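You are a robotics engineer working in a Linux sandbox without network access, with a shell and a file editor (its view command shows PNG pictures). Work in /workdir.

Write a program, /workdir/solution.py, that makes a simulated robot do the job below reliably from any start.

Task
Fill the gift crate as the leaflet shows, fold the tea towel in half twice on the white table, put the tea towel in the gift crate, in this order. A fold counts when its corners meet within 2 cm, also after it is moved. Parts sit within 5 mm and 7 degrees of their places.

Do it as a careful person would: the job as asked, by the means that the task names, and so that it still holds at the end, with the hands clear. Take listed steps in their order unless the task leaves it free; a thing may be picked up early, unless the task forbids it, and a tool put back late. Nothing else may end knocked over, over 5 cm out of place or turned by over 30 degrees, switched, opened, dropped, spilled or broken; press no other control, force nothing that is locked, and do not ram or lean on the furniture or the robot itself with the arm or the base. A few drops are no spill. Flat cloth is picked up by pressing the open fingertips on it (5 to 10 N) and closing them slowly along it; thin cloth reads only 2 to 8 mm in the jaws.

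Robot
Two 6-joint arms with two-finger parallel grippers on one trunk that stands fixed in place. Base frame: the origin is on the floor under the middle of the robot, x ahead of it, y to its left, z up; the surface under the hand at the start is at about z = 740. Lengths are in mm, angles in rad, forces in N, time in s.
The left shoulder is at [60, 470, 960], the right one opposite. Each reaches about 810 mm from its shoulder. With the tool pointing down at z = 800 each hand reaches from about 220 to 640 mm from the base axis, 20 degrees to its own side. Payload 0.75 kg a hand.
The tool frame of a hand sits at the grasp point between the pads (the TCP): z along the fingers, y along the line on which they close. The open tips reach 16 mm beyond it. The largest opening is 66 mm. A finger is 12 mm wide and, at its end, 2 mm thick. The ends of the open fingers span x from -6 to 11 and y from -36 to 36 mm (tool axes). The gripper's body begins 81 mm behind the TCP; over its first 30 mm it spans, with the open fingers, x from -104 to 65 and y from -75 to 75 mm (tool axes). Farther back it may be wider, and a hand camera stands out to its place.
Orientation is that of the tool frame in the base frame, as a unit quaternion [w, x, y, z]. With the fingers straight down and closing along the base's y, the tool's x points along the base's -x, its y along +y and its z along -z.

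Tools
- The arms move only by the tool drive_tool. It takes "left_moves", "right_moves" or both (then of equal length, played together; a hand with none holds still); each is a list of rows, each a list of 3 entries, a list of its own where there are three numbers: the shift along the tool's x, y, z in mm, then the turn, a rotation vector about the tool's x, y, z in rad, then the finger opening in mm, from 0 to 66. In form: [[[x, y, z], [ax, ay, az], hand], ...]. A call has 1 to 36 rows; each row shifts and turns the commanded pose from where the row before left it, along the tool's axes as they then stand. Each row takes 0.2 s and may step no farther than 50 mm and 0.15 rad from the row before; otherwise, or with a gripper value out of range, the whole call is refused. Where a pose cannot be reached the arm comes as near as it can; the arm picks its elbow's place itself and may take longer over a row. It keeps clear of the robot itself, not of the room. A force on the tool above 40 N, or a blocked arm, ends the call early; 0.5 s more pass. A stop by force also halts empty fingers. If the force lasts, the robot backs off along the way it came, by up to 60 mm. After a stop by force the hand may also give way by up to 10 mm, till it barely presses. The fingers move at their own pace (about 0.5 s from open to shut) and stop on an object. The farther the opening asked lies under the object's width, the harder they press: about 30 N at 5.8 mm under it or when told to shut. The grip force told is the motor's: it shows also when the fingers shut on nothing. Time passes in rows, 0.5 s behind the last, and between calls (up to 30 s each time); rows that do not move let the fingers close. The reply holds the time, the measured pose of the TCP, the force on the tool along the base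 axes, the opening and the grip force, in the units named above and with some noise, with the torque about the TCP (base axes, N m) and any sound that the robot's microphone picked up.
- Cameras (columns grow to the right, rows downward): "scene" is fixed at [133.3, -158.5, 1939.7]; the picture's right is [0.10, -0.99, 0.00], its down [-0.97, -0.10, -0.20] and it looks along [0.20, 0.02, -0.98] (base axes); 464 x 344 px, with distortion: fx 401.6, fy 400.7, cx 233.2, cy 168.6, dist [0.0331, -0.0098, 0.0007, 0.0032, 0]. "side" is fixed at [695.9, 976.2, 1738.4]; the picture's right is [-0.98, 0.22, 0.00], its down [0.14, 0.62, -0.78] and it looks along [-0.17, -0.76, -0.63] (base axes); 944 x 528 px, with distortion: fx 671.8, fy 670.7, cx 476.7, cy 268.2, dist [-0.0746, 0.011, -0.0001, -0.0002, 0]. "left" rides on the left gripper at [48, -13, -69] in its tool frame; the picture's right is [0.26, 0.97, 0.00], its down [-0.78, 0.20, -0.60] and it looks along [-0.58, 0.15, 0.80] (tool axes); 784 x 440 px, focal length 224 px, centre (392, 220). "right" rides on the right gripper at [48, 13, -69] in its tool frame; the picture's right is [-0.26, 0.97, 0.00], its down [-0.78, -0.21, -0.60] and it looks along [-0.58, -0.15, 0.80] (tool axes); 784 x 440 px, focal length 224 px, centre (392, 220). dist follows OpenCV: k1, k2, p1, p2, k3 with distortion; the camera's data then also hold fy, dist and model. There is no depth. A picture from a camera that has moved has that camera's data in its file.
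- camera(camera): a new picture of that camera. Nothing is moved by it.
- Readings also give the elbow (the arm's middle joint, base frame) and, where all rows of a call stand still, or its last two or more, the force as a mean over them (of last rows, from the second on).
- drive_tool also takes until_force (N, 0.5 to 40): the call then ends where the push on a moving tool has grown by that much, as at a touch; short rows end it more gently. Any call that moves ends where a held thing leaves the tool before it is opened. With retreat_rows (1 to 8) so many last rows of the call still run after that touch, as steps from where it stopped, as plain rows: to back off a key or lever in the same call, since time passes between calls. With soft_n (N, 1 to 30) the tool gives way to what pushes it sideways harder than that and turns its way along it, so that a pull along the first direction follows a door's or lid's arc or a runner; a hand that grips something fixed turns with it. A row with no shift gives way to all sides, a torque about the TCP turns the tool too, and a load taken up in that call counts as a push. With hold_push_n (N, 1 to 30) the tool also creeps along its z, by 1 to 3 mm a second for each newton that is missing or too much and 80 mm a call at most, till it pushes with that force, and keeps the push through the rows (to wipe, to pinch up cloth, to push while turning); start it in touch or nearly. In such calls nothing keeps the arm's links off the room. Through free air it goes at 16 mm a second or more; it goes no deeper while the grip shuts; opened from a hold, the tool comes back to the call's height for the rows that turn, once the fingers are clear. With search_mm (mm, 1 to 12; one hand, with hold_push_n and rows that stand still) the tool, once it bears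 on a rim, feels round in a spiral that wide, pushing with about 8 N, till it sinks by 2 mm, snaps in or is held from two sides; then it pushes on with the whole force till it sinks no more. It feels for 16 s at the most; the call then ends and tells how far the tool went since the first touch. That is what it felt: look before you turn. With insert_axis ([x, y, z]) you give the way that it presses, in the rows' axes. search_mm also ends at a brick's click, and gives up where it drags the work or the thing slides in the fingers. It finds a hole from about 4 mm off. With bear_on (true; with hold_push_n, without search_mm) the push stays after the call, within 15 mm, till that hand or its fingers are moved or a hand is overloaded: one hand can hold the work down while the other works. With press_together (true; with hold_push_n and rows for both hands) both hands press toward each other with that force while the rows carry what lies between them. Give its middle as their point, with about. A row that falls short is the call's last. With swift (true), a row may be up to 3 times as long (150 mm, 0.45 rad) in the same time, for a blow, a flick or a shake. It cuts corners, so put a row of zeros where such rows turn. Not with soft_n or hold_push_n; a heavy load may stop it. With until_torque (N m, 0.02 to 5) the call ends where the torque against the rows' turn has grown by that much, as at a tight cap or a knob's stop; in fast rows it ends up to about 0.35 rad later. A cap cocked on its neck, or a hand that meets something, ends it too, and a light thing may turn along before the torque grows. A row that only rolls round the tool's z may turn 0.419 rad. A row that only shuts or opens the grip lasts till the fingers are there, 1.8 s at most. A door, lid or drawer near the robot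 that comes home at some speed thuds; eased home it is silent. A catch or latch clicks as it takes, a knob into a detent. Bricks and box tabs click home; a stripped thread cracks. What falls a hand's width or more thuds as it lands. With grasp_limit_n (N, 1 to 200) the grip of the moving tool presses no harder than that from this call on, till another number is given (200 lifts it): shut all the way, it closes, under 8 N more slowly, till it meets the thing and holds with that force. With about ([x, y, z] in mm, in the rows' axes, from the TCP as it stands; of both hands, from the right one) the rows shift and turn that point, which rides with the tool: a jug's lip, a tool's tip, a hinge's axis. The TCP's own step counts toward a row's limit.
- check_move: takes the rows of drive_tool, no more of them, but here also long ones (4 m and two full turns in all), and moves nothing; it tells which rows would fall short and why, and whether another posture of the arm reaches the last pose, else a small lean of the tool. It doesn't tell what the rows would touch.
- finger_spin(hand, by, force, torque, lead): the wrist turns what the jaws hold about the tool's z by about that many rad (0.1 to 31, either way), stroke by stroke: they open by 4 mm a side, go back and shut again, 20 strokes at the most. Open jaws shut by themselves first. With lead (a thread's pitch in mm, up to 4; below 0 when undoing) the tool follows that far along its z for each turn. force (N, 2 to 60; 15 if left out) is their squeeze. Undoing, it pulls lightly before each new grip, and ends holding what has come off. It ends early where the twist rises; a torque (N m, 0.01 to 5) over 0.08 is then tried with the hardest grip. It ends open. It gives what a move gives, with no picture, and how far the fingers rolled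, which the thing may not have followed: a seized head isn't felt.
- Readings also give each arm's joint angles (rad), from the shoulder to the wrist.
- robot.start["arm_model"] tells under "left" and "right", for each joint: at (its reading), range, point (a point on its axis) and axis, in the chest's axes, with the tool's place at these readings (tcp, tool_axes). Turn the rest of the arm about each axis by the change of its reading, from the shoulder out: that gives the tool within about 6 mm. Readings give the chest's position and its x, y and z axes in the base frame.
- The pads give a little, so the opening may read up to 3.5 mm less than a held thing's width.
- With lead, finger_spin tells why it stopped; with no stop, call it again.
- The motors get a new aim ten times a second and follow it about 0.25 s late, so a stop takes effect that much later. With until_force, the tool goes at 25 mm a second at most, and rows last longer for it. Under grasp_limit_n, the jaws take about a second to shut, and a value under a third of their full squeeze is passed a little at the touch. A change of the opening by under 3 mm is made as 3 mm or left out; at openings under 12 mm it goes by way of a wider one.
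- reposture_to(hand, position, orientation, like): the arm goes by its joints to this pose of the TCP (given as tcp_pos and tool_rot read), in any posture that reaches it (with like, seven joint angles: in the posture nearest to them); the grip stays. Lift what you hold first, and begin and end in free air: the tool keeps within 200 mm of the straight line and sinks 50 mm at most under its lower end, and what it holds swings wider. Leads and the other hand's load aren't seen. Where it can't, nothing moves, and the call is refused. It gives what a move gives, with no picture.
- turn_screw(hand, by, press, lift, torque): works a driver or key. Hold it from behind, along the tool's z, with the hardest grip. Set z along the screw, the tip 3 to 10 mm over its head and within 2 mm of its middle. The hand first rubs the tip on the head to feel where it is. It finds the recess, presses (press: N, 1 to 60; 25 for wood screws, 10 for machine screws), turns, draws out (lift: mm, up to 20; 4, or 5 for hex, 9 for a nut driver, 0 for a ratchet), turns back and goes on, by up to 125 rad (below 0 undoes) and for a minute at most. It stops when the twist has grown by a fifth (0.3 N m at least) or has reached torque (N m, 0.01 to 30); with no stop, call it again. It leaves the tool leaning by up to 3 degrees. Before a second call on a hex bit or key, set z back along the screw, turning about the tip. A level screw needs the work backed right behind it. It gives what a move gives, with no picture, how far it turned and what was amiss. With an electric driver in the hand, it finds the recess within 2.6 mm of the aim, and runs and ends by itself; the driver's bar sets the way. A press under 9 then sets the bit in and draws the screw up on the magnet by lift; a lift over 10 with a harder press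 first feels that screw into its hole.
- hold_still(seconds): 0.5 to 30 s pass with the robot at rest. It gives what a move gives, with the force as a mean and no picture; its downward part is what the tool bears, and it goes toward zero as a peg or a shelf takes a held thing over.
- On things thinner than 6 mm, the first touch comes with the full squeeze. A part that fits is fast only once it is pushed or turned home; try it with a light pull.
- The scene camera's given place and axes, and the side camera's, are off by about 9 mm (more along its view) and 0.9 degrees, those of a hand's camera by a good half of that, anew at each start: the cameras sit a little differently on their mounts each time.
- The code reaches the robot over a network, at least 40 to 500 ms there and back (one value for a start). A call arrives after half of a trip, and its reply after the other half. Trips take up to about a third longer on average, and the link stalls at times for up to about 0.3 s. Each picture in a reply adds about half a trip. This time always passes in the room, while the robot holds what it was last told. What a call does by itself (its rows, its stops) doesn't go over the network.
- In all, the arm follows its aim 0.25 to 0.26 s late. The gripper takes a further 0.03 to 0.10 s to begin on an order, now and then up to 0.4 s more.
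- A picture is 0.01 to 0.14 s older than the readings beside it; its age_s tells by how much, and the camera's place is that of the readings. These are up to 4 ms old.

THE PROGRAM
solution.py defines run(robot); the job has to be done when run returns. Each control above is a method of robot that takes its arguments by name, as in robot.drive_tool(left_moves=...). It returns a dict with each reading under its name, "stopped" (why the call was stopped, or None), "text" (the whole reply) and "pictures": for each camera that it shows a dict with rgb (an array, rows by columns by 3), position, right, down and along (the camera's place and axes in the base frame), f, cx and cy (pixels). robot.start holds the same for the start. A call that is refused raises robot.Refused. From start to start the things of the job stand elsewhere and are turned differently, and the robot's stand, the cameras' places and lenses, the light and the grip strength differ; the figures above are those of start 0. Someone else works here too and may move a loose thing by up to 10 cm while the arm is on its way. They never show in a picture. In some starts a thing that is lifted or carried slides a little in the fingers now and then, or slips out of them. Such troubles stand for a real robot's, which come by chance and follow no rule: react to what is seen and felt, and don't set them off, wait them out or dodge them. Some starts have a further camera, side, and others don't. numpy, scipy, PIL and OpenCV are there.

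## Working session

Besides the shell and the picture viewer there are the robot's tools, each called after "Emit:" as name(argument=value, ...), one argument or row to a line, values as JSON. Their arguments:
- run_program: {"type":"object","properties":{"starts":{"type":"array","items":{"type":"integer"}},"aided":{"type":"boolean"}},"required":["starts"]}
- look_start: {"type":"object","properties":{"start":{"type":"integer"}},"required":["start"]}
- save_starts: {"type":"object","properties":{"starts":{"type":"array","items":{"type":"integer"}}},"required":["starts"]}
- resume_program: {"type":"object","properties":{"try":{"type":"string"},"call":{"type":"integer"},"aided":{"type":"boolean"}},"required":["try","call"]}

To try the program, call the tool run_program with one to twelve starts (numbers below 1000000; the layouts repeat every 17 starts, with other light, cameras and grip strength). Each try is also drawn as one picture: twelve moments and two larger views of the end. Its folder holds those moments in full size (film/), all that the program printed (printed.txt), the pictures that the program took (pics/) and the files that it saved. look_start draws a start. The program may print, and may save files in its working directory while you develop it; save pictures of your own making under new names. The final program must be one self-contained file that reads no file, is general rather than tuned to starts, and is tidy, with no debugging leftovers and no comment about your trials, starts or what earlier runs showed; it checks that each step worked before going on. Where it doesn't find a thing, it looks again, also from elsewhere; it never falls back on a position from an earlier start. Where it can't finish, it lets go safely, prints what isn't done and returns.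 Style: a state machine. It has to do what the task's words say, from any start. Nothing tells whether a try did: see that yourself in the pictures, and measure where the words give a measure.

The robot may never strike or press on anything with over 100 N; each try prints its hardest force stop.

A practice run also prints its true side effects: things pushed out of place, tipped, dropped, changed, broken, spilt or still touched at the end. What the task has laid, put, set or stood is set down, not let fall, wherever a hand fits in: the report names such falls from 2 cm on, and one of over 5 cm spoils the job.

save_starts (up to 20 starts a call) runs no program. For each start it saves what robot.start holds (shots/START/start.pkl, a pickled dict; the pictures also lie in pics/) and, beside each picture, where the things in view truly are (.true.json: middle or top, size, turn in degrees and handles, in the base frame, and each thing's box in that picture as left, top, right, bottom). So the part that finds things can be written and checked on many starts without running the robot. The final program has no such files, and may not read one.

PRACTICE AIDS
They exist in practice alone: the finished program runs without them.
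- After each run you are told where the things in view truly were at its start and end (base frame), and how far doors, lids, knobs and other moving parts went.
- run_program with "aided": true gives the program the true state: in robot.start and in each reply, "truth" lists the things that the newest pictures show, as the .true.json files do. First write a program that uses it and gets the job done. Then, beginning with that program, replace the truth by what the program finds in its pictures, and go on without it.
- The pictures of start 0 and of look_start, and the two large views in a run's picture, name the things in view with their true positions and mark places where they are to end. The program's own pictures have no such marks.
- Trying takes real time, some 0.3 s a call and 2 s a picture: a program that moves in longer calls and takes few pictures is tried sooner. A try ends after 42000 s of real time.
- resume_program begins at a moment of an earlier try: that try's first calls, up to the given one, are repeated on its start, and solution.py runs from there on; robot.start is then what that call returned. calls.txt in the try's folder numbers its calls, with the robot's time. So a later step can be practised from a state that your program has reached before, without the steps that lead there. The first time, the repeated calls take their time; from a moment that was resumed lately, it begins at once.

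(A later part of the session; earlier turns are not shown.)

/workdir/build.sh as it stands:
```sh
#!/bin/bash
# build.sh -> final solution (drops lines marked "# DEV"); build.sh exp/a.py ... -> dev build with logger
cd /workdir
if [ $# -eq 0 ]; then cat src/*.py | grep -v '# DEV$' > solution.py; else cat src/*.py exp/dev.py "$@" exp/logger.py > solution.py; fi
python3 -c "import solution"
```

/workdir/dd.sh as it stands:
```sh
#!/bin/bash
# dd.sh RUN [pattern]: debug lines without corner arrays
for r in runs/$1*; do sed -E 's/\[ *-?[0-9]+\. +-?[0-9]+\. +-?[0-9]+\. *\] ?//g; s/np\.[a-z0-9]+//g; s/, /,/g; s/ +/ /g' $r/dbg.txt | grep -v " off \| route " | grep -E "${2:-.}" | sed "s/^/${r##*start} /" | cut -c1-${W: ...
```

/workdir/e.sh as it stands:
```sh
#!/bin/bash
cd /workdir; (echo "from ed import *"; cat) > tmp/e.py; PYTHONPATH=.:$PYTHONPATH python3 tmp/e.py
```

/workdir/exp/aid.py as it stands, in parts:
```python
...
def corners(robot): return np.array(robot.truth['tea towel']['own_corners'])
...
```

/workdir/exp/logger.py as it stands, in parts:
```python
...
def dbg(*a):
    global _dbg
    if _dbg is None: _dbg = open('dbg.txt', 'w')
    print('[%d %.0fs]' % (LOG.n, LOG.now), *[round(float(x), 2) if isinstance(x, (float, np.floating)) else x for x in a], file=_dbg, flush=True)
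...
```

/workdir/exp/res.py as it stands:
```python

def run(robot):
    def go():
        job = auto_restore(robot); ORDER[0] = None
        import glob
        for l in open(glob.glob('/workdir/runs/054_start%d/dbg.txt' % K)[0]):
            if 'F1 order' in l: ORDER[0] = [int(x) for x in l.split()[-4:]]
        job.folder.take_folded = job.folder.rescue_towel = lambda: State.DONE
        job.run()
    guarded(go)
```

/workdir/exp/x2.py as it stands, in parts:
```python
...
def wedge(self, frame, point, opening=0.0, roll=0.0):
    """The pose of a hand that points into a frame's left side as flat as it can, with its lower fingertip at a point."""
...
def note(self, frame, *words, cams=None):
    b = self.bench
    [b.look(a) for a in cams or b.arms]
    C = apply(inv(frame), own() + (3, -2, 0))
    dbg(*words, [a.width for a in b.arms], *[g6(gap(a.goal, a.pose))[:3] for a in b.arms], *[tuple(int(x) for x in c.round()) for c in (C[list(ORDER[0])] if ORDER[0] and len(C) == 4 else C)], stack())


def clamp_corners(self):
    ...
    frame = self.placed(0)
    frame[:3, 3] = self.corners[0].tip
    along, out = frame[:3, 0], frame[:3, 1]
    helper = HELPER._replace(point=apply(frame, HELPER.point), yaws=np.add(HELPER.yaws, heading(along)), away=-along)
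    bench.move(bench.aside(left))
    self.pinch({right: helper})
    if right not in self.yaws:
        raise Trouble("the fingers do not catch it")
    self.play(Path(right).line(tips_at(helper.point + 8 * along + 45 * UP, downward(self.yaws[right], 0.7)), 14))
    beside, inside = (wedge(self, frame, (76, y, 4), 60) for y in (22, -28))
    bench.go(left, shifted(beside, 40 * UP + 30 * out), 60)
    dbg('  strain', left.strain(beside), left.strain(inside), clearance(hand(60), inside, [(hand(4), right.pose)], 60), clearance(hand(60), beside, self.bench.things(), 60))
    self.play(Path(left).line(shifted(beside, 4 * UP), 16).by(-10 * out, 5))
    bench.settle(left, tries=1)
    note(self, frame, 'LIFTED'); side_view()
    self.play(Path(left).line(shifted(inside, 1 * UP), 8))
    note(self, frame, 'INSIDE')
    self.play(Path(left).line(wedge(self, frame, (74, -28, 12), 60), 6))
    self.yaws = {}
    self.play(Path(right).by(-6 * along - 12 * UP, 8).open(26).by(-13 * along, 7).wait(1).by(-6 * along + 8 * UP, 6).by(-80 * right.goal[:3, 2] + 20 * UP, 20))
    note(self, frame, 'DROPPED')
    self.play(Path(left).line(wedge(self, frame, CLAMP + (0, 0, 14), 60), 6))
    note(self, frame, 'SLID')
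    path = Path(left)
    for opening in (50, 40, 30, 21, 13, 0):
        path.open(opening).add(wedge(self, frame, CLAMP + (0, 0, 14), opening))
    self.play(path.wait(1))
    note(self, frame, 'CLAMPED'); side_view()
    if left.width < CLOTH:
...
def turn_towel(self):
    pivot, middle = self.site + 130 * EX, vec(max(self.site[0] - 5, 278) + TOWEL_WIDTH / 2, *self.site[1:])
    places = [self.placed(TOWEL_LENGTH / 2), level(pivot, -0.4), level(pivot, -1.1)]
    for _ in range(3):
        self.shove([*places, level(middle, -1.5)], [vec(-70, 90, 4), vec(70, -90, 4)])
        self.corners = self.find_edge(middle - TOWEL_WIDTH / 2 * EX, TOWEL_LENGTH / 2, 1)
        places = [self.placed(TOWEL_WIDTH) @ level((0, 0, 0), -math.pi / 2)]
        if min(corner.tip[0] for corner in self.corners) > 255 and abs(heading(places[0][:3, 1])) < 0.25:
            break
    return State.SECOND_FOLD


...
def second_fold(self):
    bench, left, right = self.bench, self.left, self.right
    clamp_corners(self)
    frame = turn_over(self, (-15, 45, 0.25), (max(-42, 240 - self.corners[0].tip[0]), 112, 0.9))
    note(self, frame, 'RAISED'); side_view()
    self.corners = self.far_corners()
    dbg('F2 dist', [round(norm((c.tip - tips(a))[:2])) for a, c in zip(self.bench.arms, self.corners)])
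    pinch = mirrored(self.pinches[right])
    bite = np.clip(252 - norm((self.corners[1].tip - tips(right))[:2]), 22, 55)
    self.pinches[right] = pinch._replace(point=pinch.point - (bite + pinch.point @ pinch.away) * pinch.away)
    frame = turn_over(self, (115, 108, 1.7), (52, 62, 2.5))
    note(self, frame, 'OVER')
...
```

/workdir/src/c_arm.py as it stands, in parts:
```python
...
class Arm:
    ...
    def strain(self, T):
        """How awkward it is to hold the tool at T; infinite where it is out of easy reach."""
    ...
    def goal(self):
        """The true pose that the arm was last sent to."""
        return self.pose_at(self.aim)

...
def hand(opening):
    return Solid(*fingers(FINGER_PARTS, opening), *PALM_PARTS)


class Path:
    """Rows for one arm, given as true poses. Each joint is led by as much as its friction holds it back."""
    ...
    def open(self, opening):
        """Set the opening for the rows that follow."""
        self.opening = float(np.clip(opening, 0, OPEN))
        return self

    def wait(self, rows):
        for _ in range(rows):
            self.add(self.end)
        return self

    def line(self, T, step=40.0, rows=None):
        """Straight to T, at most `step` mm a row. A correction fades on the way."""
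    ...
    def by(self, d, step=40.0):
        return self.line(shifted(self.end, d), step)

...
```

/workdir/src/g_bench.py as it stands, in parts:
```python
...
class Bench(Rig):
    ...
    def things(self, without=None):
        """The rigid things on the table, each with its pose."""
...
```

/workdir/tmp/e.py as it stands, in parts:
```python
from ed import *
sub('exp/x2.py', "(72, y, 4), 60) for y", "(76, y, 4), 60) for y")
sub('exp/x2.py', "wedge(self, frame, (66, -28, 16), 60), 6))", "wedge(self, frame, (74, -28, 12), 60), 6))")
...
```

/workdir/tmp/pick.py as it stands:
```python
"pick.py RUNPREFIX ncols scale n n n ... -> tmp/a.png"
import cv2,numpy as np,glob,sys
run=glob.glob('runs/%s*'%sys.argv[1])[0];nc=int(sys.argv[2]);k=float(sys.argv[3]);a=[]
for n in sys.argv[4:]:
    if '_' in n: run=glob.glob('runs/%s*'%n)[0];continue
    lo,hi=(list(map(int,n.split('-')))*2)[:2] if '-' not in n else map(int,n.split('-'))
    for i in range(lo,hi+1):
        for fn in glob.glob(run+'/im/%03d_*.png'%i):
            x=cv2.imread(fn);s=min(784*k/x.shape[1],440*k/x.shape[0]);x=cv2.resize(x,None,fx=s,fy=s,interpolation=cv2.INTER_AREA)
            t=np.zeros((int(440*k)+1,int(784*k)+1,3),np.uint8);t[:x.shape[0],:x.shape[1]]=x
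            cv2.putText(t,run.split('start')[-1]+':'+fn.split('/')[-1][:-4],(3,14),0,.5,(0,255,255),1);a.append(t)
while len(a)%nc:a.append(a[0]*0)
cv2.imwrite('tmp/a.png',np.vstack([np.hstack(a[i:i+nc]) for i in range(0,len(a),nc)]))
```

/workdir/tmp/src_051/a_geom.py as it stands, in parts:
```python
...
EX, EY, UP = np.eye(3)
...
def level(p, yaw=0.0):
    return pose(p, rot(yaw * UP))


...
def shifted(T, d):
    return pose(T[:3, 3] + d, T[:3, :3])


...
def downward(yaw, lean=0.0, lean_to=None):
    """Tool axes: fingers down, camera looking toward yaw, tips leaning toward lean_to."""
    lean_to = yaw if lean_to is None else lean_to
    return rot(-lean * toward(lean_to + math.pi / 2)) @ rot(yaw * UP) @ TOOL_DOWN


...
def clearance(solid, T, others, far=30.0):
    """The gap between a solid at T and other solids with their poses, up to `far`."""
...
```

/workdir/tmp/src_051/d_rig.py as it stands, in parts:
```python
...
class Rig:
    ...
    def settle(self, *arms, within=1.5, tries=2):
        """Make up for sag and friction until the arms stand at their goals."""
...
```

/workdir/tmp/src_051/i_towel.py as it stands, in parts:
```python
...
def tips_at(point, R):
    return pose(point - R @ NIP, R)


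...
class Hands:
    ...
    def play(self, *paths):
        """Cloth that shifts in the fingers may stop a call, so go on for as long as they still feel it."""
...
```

View /workdir/tmp/a.png

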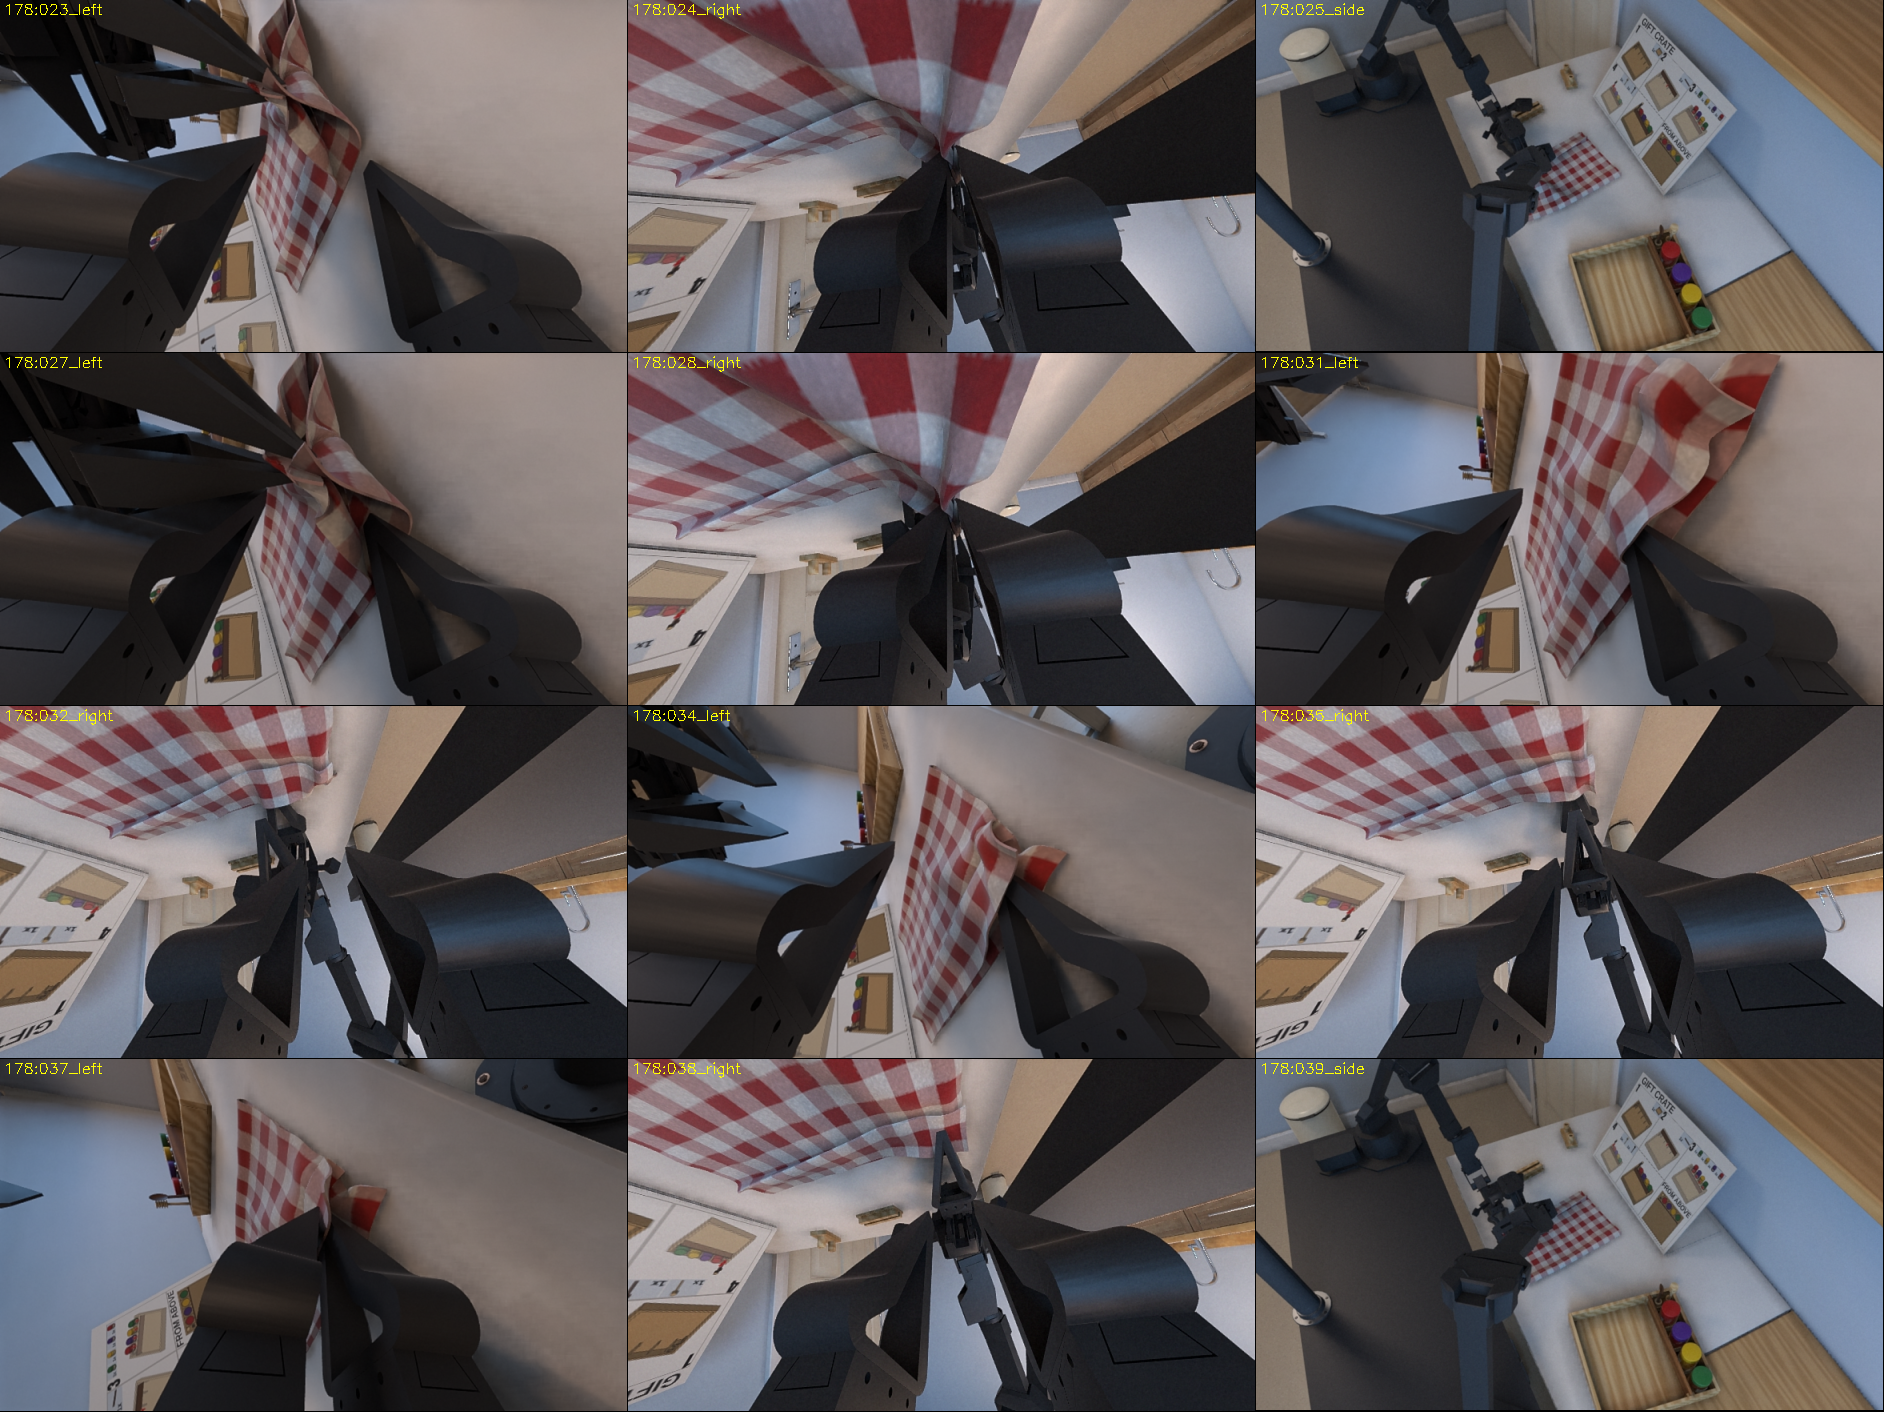

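```bash
cd /workdir; ./e.sh <<'E'
cut('exp/x2.py', "    self.play(Path(right).line(tips_at(helper.point", "    note(self, frame, 'DROPPED')", '''    R = downward(self.yaws[right], 0.6)
    self.play(Path(right).line(tips_at(helper.point + 4 * along + 70 * UP, R), 14))
    beside, inside = (wedge(self, frame, (46, y, 5), 60, 0.4) for y in (22, -28))
    bench.go(left, shifted(beside, 30 * UP + 40 * out), 60)
    dbg('  strain', left.strain(beside), left.strain(inside), clearance(hand(60), inside, [(hand(4), right.pose)], 60), clearance(hand(60), beside, self.bench.things(), 60), inside[:3, 2])
    self.play(Path(left).line(shifted(beside, 4 * UP), 16).by(-10 * out, 5))
    bench.settle(left, tries=1)
    note(self, frame, 'LIFTED', cams=[left])
    self.play(Path(left).line(shifted(inside, 1 * UP), 10))
    note(self, frame, 'INSIDE', cams=[left])
    self.yaws = {}
    low = tips_at(helper.point - 3 * along + 32 * UP, R)
    dbg('  low', clearance(hand(60), inside, [(hand(4), low)], 60), clearance(hand(60), inside, [(hand(26), shifted(low, -11 * along))], 60))
    self.play(Path(right).line(low, 10).open(26).by(-11 * along, 6).wait(1).by(-8 * along + 6 * UP, 6).by(-80 * right.goal[:3, 2] + 20 * UP, 20))
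''')
sub('exp/x2.py', "(max(-42, 240 - self.corners[0].tip[0]), 112, 0.9)", "(max(-42, 248 - self.corners[0].tip[0]), 112, 0.9)")
sub('exp/x2.py', "level(middle, -1.5)]", "level(middle, -1.57 - 0.06 * (_ == 0))]")
E
./build.sh exp/x2.py exp/res.py && echo ok; W=260 ./dd.sh 056 | head -8; W=200 ./dd.sh 05[01] 'SHOVED|corner (left|right) True \[2' | head -60
```

```text
ok
178 [0 507s] restored /workdir/runs/054_start178/cp.pkl 403
178 [1 507s] == TURN_TOWEL
178 [1 507s] shove 0.56 0.09 60
178 [6 524s] SHOVED left (-3,-2,1) right (3,-2,3)
178 [8 526s] corner left True [262. 80.] -36 2 true 
178 [10 528s] corner right True [ 288. -111.] 54 3 true 
178 [10 528s] == SECOND_FOLD
178 [11 531s] strain 1.39 1.44 0.54 1.77 44.08
136 [381 606s] corner left True [253. 28.] -40 2 true 
136 [400 649s] corner left True [280. 55.] -35 4 true 
136 [422 693s] SHOVED left (-10,4,2) right (6,-2,2)
136 [424 695s] corner left True [275. -7.] -44 2 true 
136 [614 1030s] corner left True [278. 12.] -40 11 true 
136 [655 1114s] SHOVED left (-10,-10,8) right (15,3,2)
136 [657 1116s] corner left True [271. -10.] -40 8 true 
137 [523 721s] SHOVED left (0,-22,-11) right (8,-6,2)
137 [525 723s] corner left True [289. 96.] -38 3 true 
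137 [986 1523s] SHOVED left (-19,1,3) right (8,-10,2)
137 [988 1525s] corner left True [288. 88.] -41 2 true 
138 [391 509s] corner left True [285. 124.] -38 2 true 
138 [431 584s] SHOVED left (-8,-1,1) right (6,-1,4)
138 [433 586s] corner left True [288. 116.] -39 2 true 
138 [716 1038s] SHOVED left (-1,-3,1) right (2,-3,6)
138 [718 1039s] corner left True [293. 113.] -41 1 true 
139 [447 588s] SHOVED left (-16,2,2) right (18,-9,4)
139 [449 590s] corner left True [297. 90.] -40 3 true 
140 [427 635s] corner left True [258. 152.] -44 3 true 
140 [447 673s] corner left True [272. 137.] -41 1 true 
140 [469 718s] SHOVED left (-4,2,0) right (1,-1,2)
140 [471 720s] corner left True [271. 97.] -42 4 true 
140 [669 1038s] corner left True [267. 4.] 1 5 true 
140 [688 1081s] corner left True [290. 104.] -35 6 true 
140 [708 1120s] corner left True [277. 129.] -50 2 true 
140 [727 1156s] corner left True [294. 141.] -32 4 true 
140 [749 1201s] SHOVED left (-11,1,-2) right (8,2,1)
140 [751 1203s] corner left True [267. 88.] -37 4 true 
141 [428 544s] corner left True [281. 22.] 4 5 true 
141 [447 584s] corner left True [271. 103.] -37 2 true 
141 [467 620s] corner left True [275. 145.] -42 0 true 
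141 [489 661s] SHOVED left (-16,7,-1) right (1,-1,2)
141 [491 662s] corner left True [266. 89.] -41 4 true 
141 [604 840s] corner left True [285. -2.] 4 5 true 
141 [623 880s] corner left True [276. 103.] -38 3 true 
141 [664 954s] SHOVED left (-8,-10,2) right (15,-4,7)
141 [666 956s] corner left True [272. 99.] -43 7 true 
142 [442 769s] SHOVED left (-7,1,1) right (10,-46,-3)
142 [444 771s] corner left True [289. 106.] -40 5 true 
142 [592 1080s] SHOVED left (-13,0,1) right (22,-11,2)
142 [594 1081s] corner left True [287. 109.] -41 4 true 
143 [677 926s] SHOVED left (1,0,1) right (3,-5,2)
143 [679 928s] corner left True [295. 53.] -42 3 true 
143 [952 1377s] SHOVED left (-19,-29,14) right (14,7,4)
143 [954 1379s] corner left True [292. 44.] -39 8 true 
144 [322 554s] corner left True [277. 47.] 0 4 true 
144 [341 603s] corner left True [278. 161.] -43 2 true 
144 [383 699s] SHOVED left (1,-56,2) right (9,-11,2)
144 [385 701s] corner left True [270. 94.] -41 4 true 
144 [475 874s] corner left True [270. -33.] 19 6 true 
144 [494 923s] corner left True [272. 115.] -40 2 true 
144 [535 1016s] SHOVED left (-8,-6,2) right (9,-5,4)
144 [537 1018s] corner left True [226. 58.] -22 5 true 
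144 [550 1040s] corner left True [225. 58.] -23 4 true 
144 [563 1061s] corner left True [227. 58.] -22 4 true 
144 [649 1231s] corner left True [266. 34.] -2 2 true 
144 [668 1279s] corner left True [286. 173.] -45 5 true 
144 [709 1375s] SHOVED left (-12,1,4) right (13,0,2)
144 [711 1377s] corner left True [272. 95.] -42 1 true 
145 [707 824s] corner left True [255. 148.] -41 1 true 
```

Emit:
resume_program(
  try="054_start178",
  call=403,
  aided=true,
)

```text
start 178: the program ran to its end; ended at 614 s after 76 calls; force stops 0; side effects: none; picture: runs/058_start178/film.png
truly, at the start (base frame, mm): gift crate middle [439.0, -323.0, 760.0], turned -102.0 degrees; crate divider middle [429.0, 268.0, 767.0], turned -168.0 degrees; rhubarb sauce jar middle [585.0, -69.0, 768.0], turned -98.0 degrees; chia jam jar middle [735.0, -275.0, 768.0], turned -9.0 degrees; maple syrup jar middle [658.0, -400.0, 768.0], turned -178.0 degrees; chutney jar middle [446.0, -74.0, 768.0], turned 105.0 degrees; jam spoon middle [613.0, 380.0, 804.0], turned -100.0 degrees; syrup dipper middle [603.0, 325.0, 800.0], turned -100.0 degrees; tea towel middle [423.0, 112.0, 761.0], its own corners [[527.0, 140.0, 741.0], [464.0, 181.0, 741.0], [304.0, 34.0, 741.0], [395.0, 124.0, 776.0]], 19% lying open; white table top [530.0, 0.0, 740.0], turned 90.0 degrees; gift crate top [410.0, -317.0, 746.0], turned 78.0 degrees; slotted block middle [429.0, 268.0, 749.0], turned -78.0 degrees; gift crate leaflet middle [734.0, 36.0, 873.0], turned -90.0 degrees
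truly, at the end (base frame, mm): gift crate middle [434.0, -388.0, 760.0], turned -100.0 degrees; crate divider middle [500.0, -401.0, 767.0], turned 80.0 degrees; rhubarb sauce jar middle [543.0, -337.0, 774.0], turned -126.0 degrees; chia jam jar middle [534.0, -395.0, 774.0], turned 101.0 degrees; maple syrup jar middle [525.0, -447.0, 774.0], turned -143.0 degrees; chutney jar middle [516.0, -502.0, 774.0], turned 6.0 degrees; jam spoon middle [537.0, -296.0, 798.0], turned -99.0 degrees; syrup dipper middle [565.0, -304.0, 795.0], turned 19.0 degrees; tea towel middle [435.0, 53.0, 747.0], its own corners [[496.0, 153.0, 762.0], [503.0, 136.0, 741.0], [484.0, 165.0, 741.0], [492.0, 156.0, 744.0]], 25% lying open; white table top [530.0, 0.0, 740.0], turned 90.0 degrees; gift crate top [404.0, -383.0, 746.0], turned 80.0 degrees
began 03:02:32
The crate is filled, and the folded towel lies in it.
ended 03:08:48 real 376 cpu 4 sim 613.9
```

```bash
cd /workdir; W=260 ./dd.sh 058 | grep -v " stop \| over \|portrait" | tail -36; ls runs/058_start178/im | tr '\n' ' '
```

```text
178 [1 507s] == TURN_TOWEL
178 [1 507s] shove 0.7 0.1 60
178 [6 524s] SHOVED left (-4,-2,1) right (2,-3,3)
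178 [8 526s] corner left True [275. 105.] -45 1 true 
178 [10 528s] corner right True [274. -86.] 45 5 true 
178 [10 528s] == SECOND_FOLD
178 [11 531s] aim ('right',array([315., 69.,744.]),90,21)
178 [15 538s] pressed (6.7,22.2,array([-8., 3.,-0.]),10) 
178 [18 541s] lifted [6.3] 
178 [20 545s] strain 0.85 0.95 3.02 16.01 [-0.01 -0.85 -0.53]
178 [23 548s] LIFTED [60.1,6.3] [-3.8 1. -1.9] [ 3.1 -1.3 -0.2] (292,4,2) (279,15,2) (40,-18,96) (33,-5,77) left (-13,11,0) right (7,-13,19)
178 [25 549s] INSIDE [59.8,6.3] [-1.4 -0.4 -0.1] [ 3.1 -1.3 0.1] (288,6,2) (266,27,1) (37,-20,95) (34,-5,77) left (-22,21,-1) right (3,-15,18)
178 [25 549s] low 4.26 4.26
178 [28 552s] DROPPED [59.8,26.2] [ 0.2 -1.1 0. ] [ 2.2 -1.3 1.1] (288,6,2) (266,26,1) (4,5,21) (8,14,12) left (-22,20,-1) right (-4,-9,9)
178 [31 556s] SLID [59.8,26.2] [-0.4 -0.5 -0.8] [ 2. -1.6 1.4] (288,6,2) (266,27,1) (-1,4,22) (-5,10,19) left (-22,21,-1) right (4,-6,3)
178 [34 558s] CLAMPED [2.7,26.2] [ 0.8 -1.6 0.4] [ 1.8 -1.7 1.6] (288,6,2) (266,27,1) (3,4,34) (-1,9,33) left (-22,21,-1) right (4,-5,1)
178 [35 558s] aim ('right',array([314.,-56.,743.]),90,7)
178 [39 566s] pressed (6.1,4.7,array([-8., 8., 1.]),12) 
178 [40 568s] STOP stopped in row 3 (right hand): the held thing left the tool; the commanded pose is now the measured one
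178 [43 570s] lifted [2.9] 
178 [46 574s] RAISED [2.9,2.9] [-2.6 -0.4 -3.6] [ 0.1 1.9 -1.9] (212,16,2) (190,35,1) (-21,4,134) (-25,5,136) left (-22,19,-1) right (4,-1,-2)
178 [48 574s] corner None True [485. 120.] -136 12 true 
178 [48 574s] corner None True [492. -58.] 153 8 true 
178 [48 574s] F2 dist [223,205]
178 [51 580s] OVER [2.7,2.9] [-2.4 0.3 -5.2] [2.1 0.2 0.8] (1,0,2) (-19,19,1) (-62,4,84) (-63,3,90) left (-21,19,-1) right (1,1,-6)
178 [53 582s] corner left True [487. 126.] -142 16 true 
178 [54 582s] corner right True [493. -74.] 133 3 true 
178 [55 582s] HOVER [2.7,2.9] [-4.3 -2. -3.9] [3. 0.8 1.3] (1,0,2) (-19,18,1) (-25,2,49) (-22,0,55) L2 (-21,18,-1) L3 (-26,1,47) L4 (-23,0,53) max 57
178 [58 585s] corner left True [490. 125.] -148 14 true 
178 [59 585s] corner right True [494. -72.] 136 4 true 
178 [60 585s] SET [ 2.95 -1.08 0. ] [2.9,2.9] [ -9.3 -10.4 1.6] [-2.5 4.1 1.2] (0,-5,2) (-18,15,6) (-13,-8,41) (-10,-10,47) L2 (-19,20,4) L3 (-13,-3,39) L4 (-10,-5,45) max 48
178 [62 588s] RIGHT OFF [2.7,29.8] [ 9.6 11.1 1. ] [ 5.1 -9.3 -5.5] (19,7,1) (5,31,1) (5,13,41) (9,10,47) L2 (-15,23,0) L3 (-15,5,40) L4 (-11,3,46) max 50
178 [65 591s] LEFT OFF [13.9,29.8] [ 2.5 14.1 -5.4] [ 6.3 -9.7 -3.3] (19,7,1) (1,37,1) (9,27,4) (13,24,22) L2 (-19,29,0) L3 (-11,20,3) L4 (-7,17,21) max 34
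178 [67 599s] patted 0.0 L2 (-19,29,0) L3 (-11,20,3) L4 (-7,17,21) max 34
178 [69 602s] FOLDED [152. 209.] L2 (-19,29,0) L3 (-11,20,3) L4 (-7,17,21) max 34
178 [76 614s] == TAKE_FOLDED
001_scene.png 008_left.png 010_right.png 018_right.png 023_left.png 025_left.png 027_left.png 028_right.png 030_left.png 031_right.png 033_left.png 034_right.png 035_side.png 043_right.png 045_left.png 046_right.png 047_side.png 048_scene.png 050_left.png 051_right.png 053_left.png 054_right.png 055_scene.png 058_left.png 059_right.png 060_scene.png 062_left.png 064_left.png 065_right.png 067_right.png 069_scene.png 071_left.png 073_left.png 075_left.png 
```

```bash
cd /workdir; python tmp/pick.py 058 3 0.8 18 23 25 27 28 30 33 34 45 50 58 64
```

```text
(no output)
```

View /workdir/tmp/a.png

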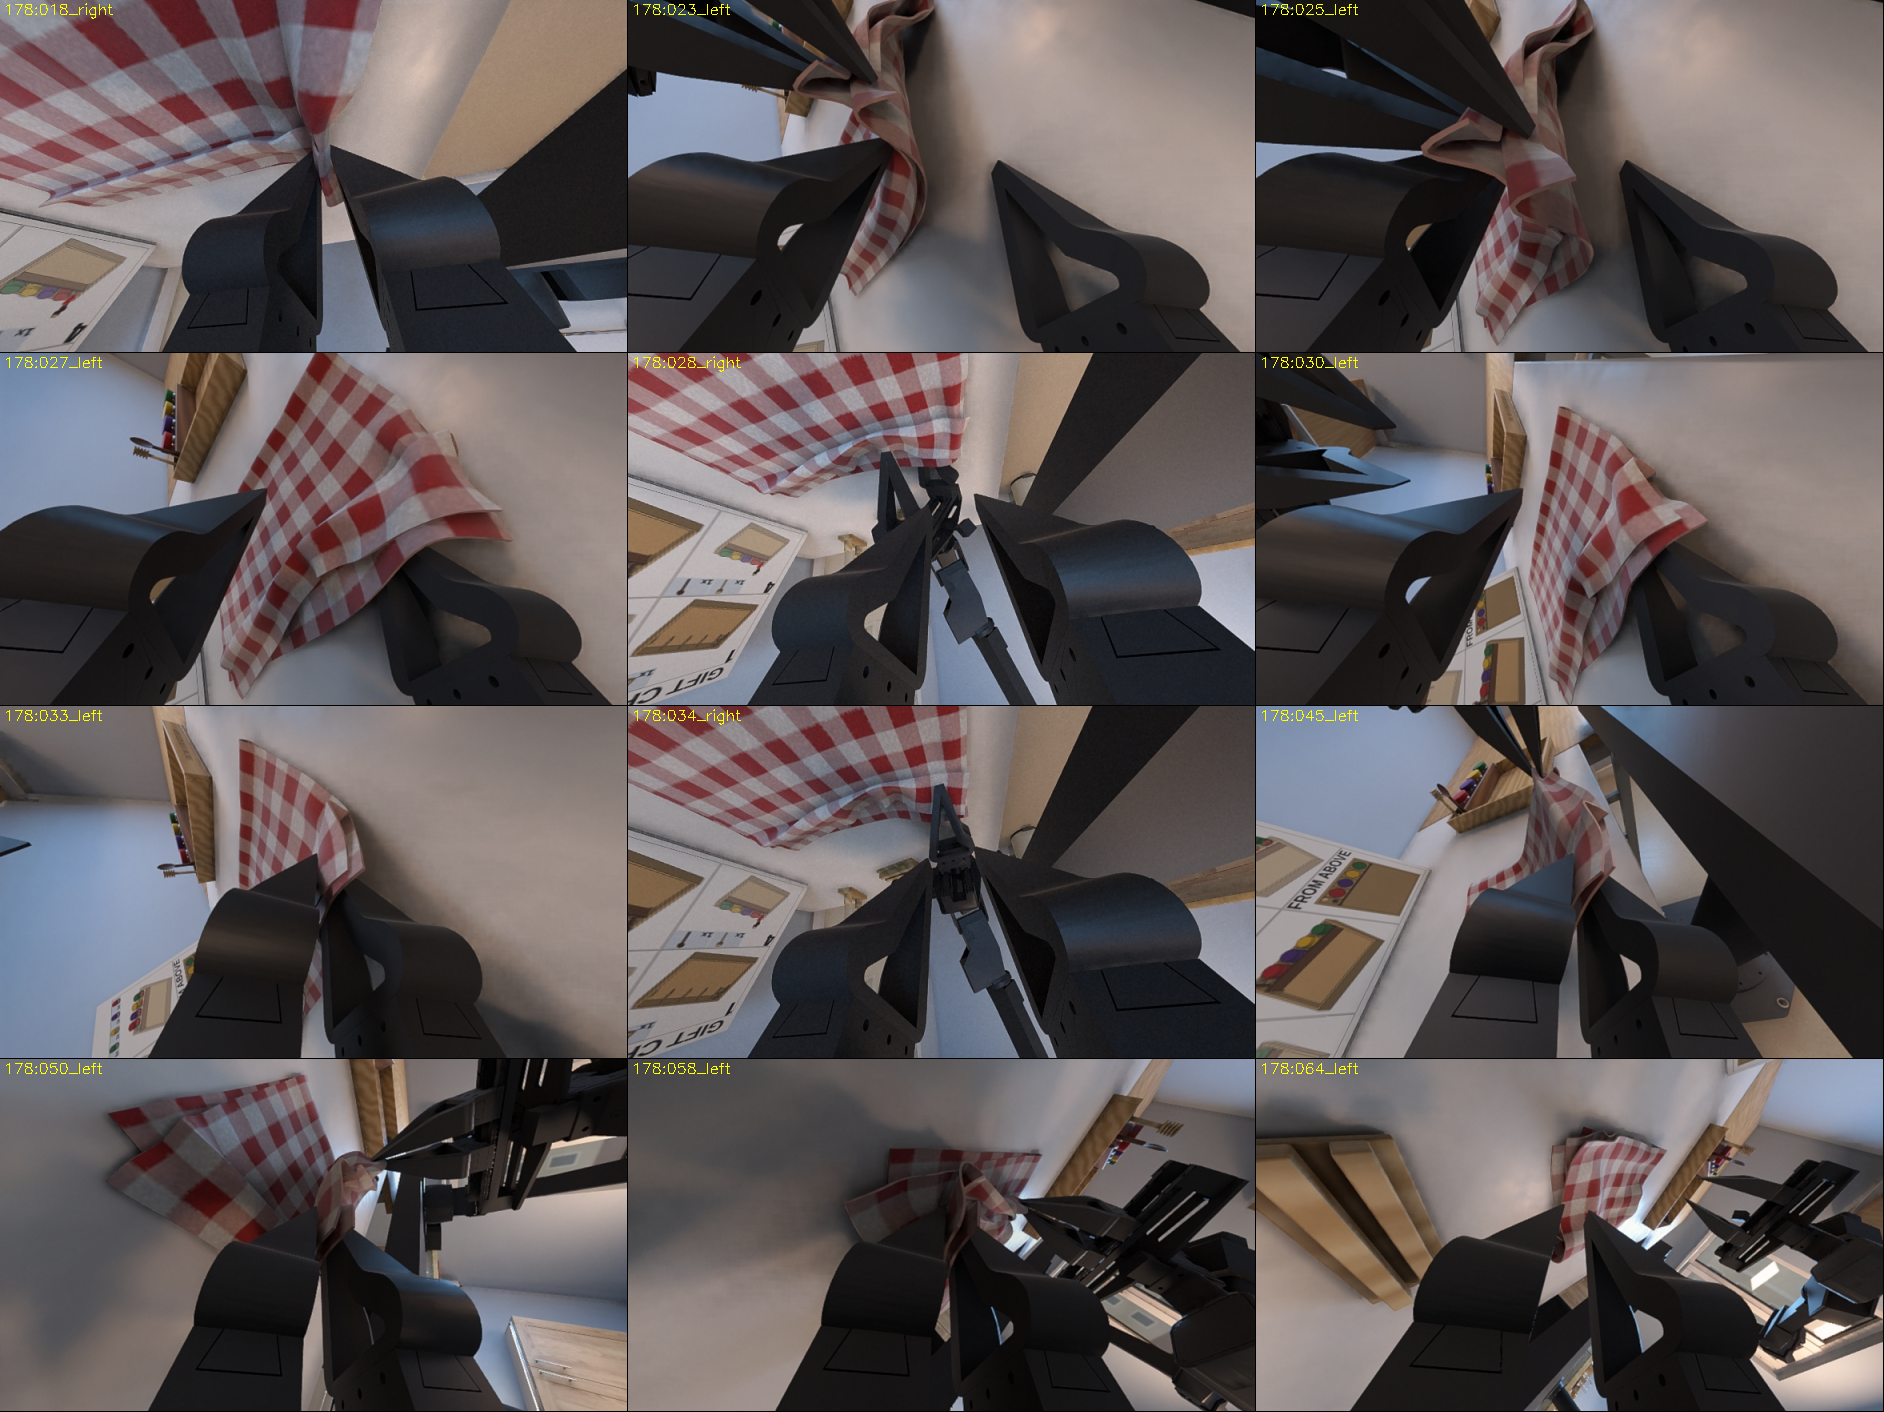

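```bash
cd /workdir; python tmp/pick.py 058 2 1.0 64 65 73 75
```

```text
(no output)
```

View /workdir/tmp/a.png

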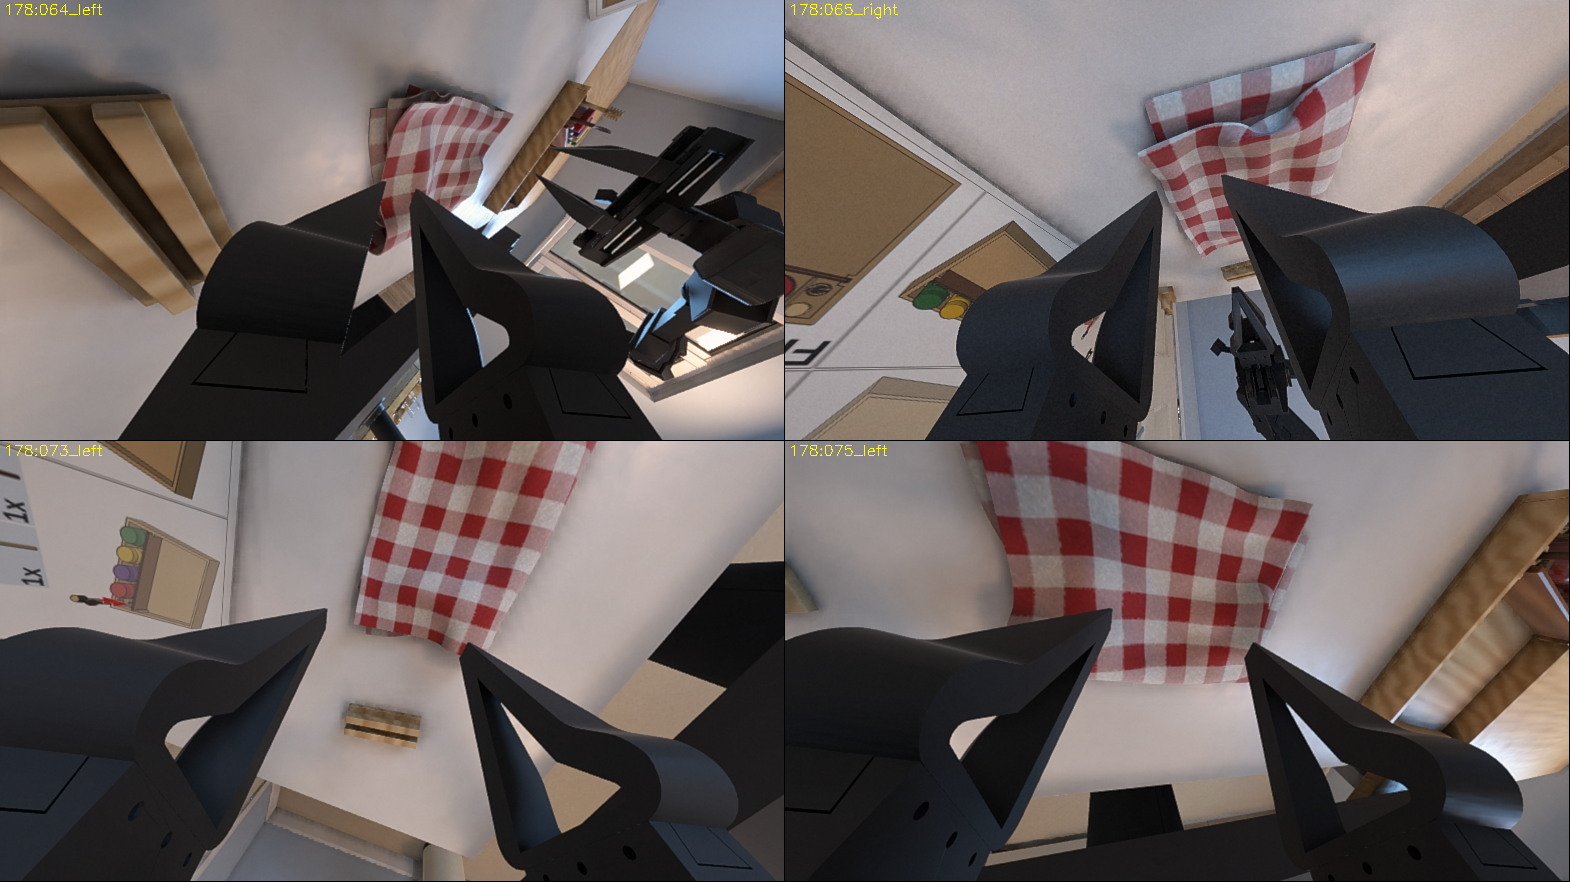

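```bash
cd /workdir; sed -n 1,60p src/b_view.py | head -100; grep -n "def gaze" -A22 src/f_plan.py; grep -n "def downward" -A8 src/a_geom.py; grep -n "def overhead" -A14 exp/*.py src/*.py | head -30
```

```text
# --------------------------------------------------------------------------
# Pictures, and fitting the edges of a model to them
# --------------------------------------------------------------------------

TABLE = 740.0
# Direction (degrees) in the plane of log red and log blue over green, its tolerance, and full strength.
HUES = {"red": (2, 13, 0.7), "purple": (66, 18, 0.5), "yellow": (-83, 11, 0.6), "green": (-148, 25, 0.4),
        "wood": (-50, 24, 0.24), "cream": (-80, 35, 0.14)}


def camera_pose(picture):
    axes = np.column_stack([picture["right"], picture["down"], picture["along"]])
    return pose(picture["position"], Rotation.from_matrix(axes).as_matrix())


def sample(image, pixels, outside=0):
    """Bilinear lookup of an image at an array of pixel places."""
    flat = np.clip(np.nan_to_num(pixels), -1e4, 1e4).astype(np.float32).reshape(-1, 2)
    padded = np.pad(flat, ((0, 512 - len(flat) % 512), (0, 0))).reshape(-1, 512, 2)
    values = cv2.remap(image, padded, None, cv2.INTER_LINEAR, borderValue=(outside,) * 4)
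    values = values.reshape((-1,) + image.shape[2:])[:len(flat)]
    return values.reshape(np.shape(pixels)[:-1] + image.shape[2:])


class View:
    """A picture with its camera. `hidden` marks what the robot itself covers."""

    def __init__(self, picture, T=None, tints=None):
        self.tints = [] if tints is None else tints  # how white has looked in this camera's pictures
        self.rgb = np.asarray(picture["rgb"], np.float32)
        self.T = camera_pose(picture) if T is None else T
        self.focal = vec(picture["f"], picture.get("fy", picture["f"]))
        self.centre = vec(picture["cx"], picture["cy"]) - 0.5
        self.dist = np.asarray(picture.get("dist", np.zeros(5)), float)
        self.hidden = np.zeros(self.rgb.shape[:2], np.uint8)

    @property
    def eye(self):
        return self.T[:3, 3]

    def project(self, points):
        c = (np.asarray(points, float) - self.eye) @ self.T[:3, :3]
        u = np.clip(c[..., :2] / np.maximum(c[..., 2:], 1e-3), -30, 30)
        if self.dist.any():
            k1, k2, p1, p2, k3 = self.dist
            x, y = u[..., :1], u[..., 1:]
            r = np.minimum(x * x + y * y, 1.5)
            skew = np.concatenate([2 * p1 * x * y + p2 * (r + 2 * x * x),
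                                   p1 * (r + 2 * y * y) + 2 * p2 * x * y], -1)
            u = u * (1 + r * (k1 + r * (k2 + r * k3))) + skew
        return u * self.focal + self.centre

    def rays(self, pixels):
        u = (np.asarray(pixels, float) - self.centre) / self.focal
        if self.dist.any():
            u = cv2.undistortPoints(u.reshape(-1, 1, 2), np.eye(3), self.dist).reshape(u.shape)
        return unit(np.concatenate([u, np.ones_like(u[..., :1])], -1) @ self.T[:3, :3].T)

212:def gaze(arm, point, distance, yaw=0.0, lean=0.25):
213-    """A pose from which the hand's camera sees a point past the fingers; yaw counts from the arm's own way."""
214-    options, way = [], heading(point - arm.shoulder)
215-    for more_lean, less_yaw in itertools.product((0, 0.15, -0.15, 0.3, 0.45, 0.6, 0.75), (1, 0.5, 0)):
216-        R = downward(way + yaw * less_yaw, lean + more_lean)
217-        T = pose(point - R @ (vec(48, 0, -69) + distance * unit((-0.2, 0, 1))), R)
218-        options.append((arm.strain(T) + 3 * abs(more_lean) + 2 * (1 - less_yaw) + 9 * ramp(T[2, 3], 880, 840), T))
219-    cost, T = cheapest(options)
220-    return T if cost < 9 or distance > 700 else gaze(arm, point, distance + 60, yaw, lean)
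106:def downward(yaw, lean=0.0, lean_to=None):
107-    """Tool axes: fingers down, camera looking toward yaw, tips leaning toward lean_to."""
108-    lean_to = yaw if lean_to is None else lean_to
109-    return rot(-lean * toward(lean_to + math.pi / 2)) @ rot(yaw * UP) @ TOOL_DOWN
110-
111-
112-def tool_yaw(T):
113-    """The yaw that `downward` takes to give these axes."""
114-    R = T[:3, :3] @ TOOL_DOWN
src/f_plan.py:201:def overhead(arm, point, height):
src/f_plan.py-202-    """A pose from which the hand's camera looks straight down on a point, with the fingers out of the way."""
src/f_plan.py-203-    options, way = [], heading(point - arm.shoulder)
src/f_plan.py-204-    for yaw, lean in itertools.product(np.arange(-6, 7) * 0.4, np.arange(-0.3, 0.8, 0.1)):
src/f_plan.py-205-        R = downward(way + yaw, lean, way)
src/f_plan.py-206-        T = pose(point + height * UP - R @ arm.camera[:3, 3], R)
src/f_plan.py-207-        options.append((arm.strain(T) + 30 * (R[2, 0] - 0.24) ** 2 + 3 * R[2, 1] ** 2, T))
src/f_plan.py-208-    cost, T = cheapest(options)
src/f_plan.py-209-    return T if cost < 9 else gaze(arm, point, height)
src/f_plan.py-210-
src/f_plan.py-211-
src/f_plan.py-212-def gaze(arm, point, distance, yaw=0.0, lean=0.25):
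src/f_plan.py-213-    """A pose from which the hand's camera sees a point past the fingers; yaw counts from the arm's own way."""
src/f_plan.py-214-    options, way = [], heading(point - arm.shoulder)
src/f_plan.py-215-    for more_lean, less_yaw in itertools.product((0, 0.15, -0.15, 0.3, 0.45, 0.6, 0.75), (1, 0.5, 0)):
```

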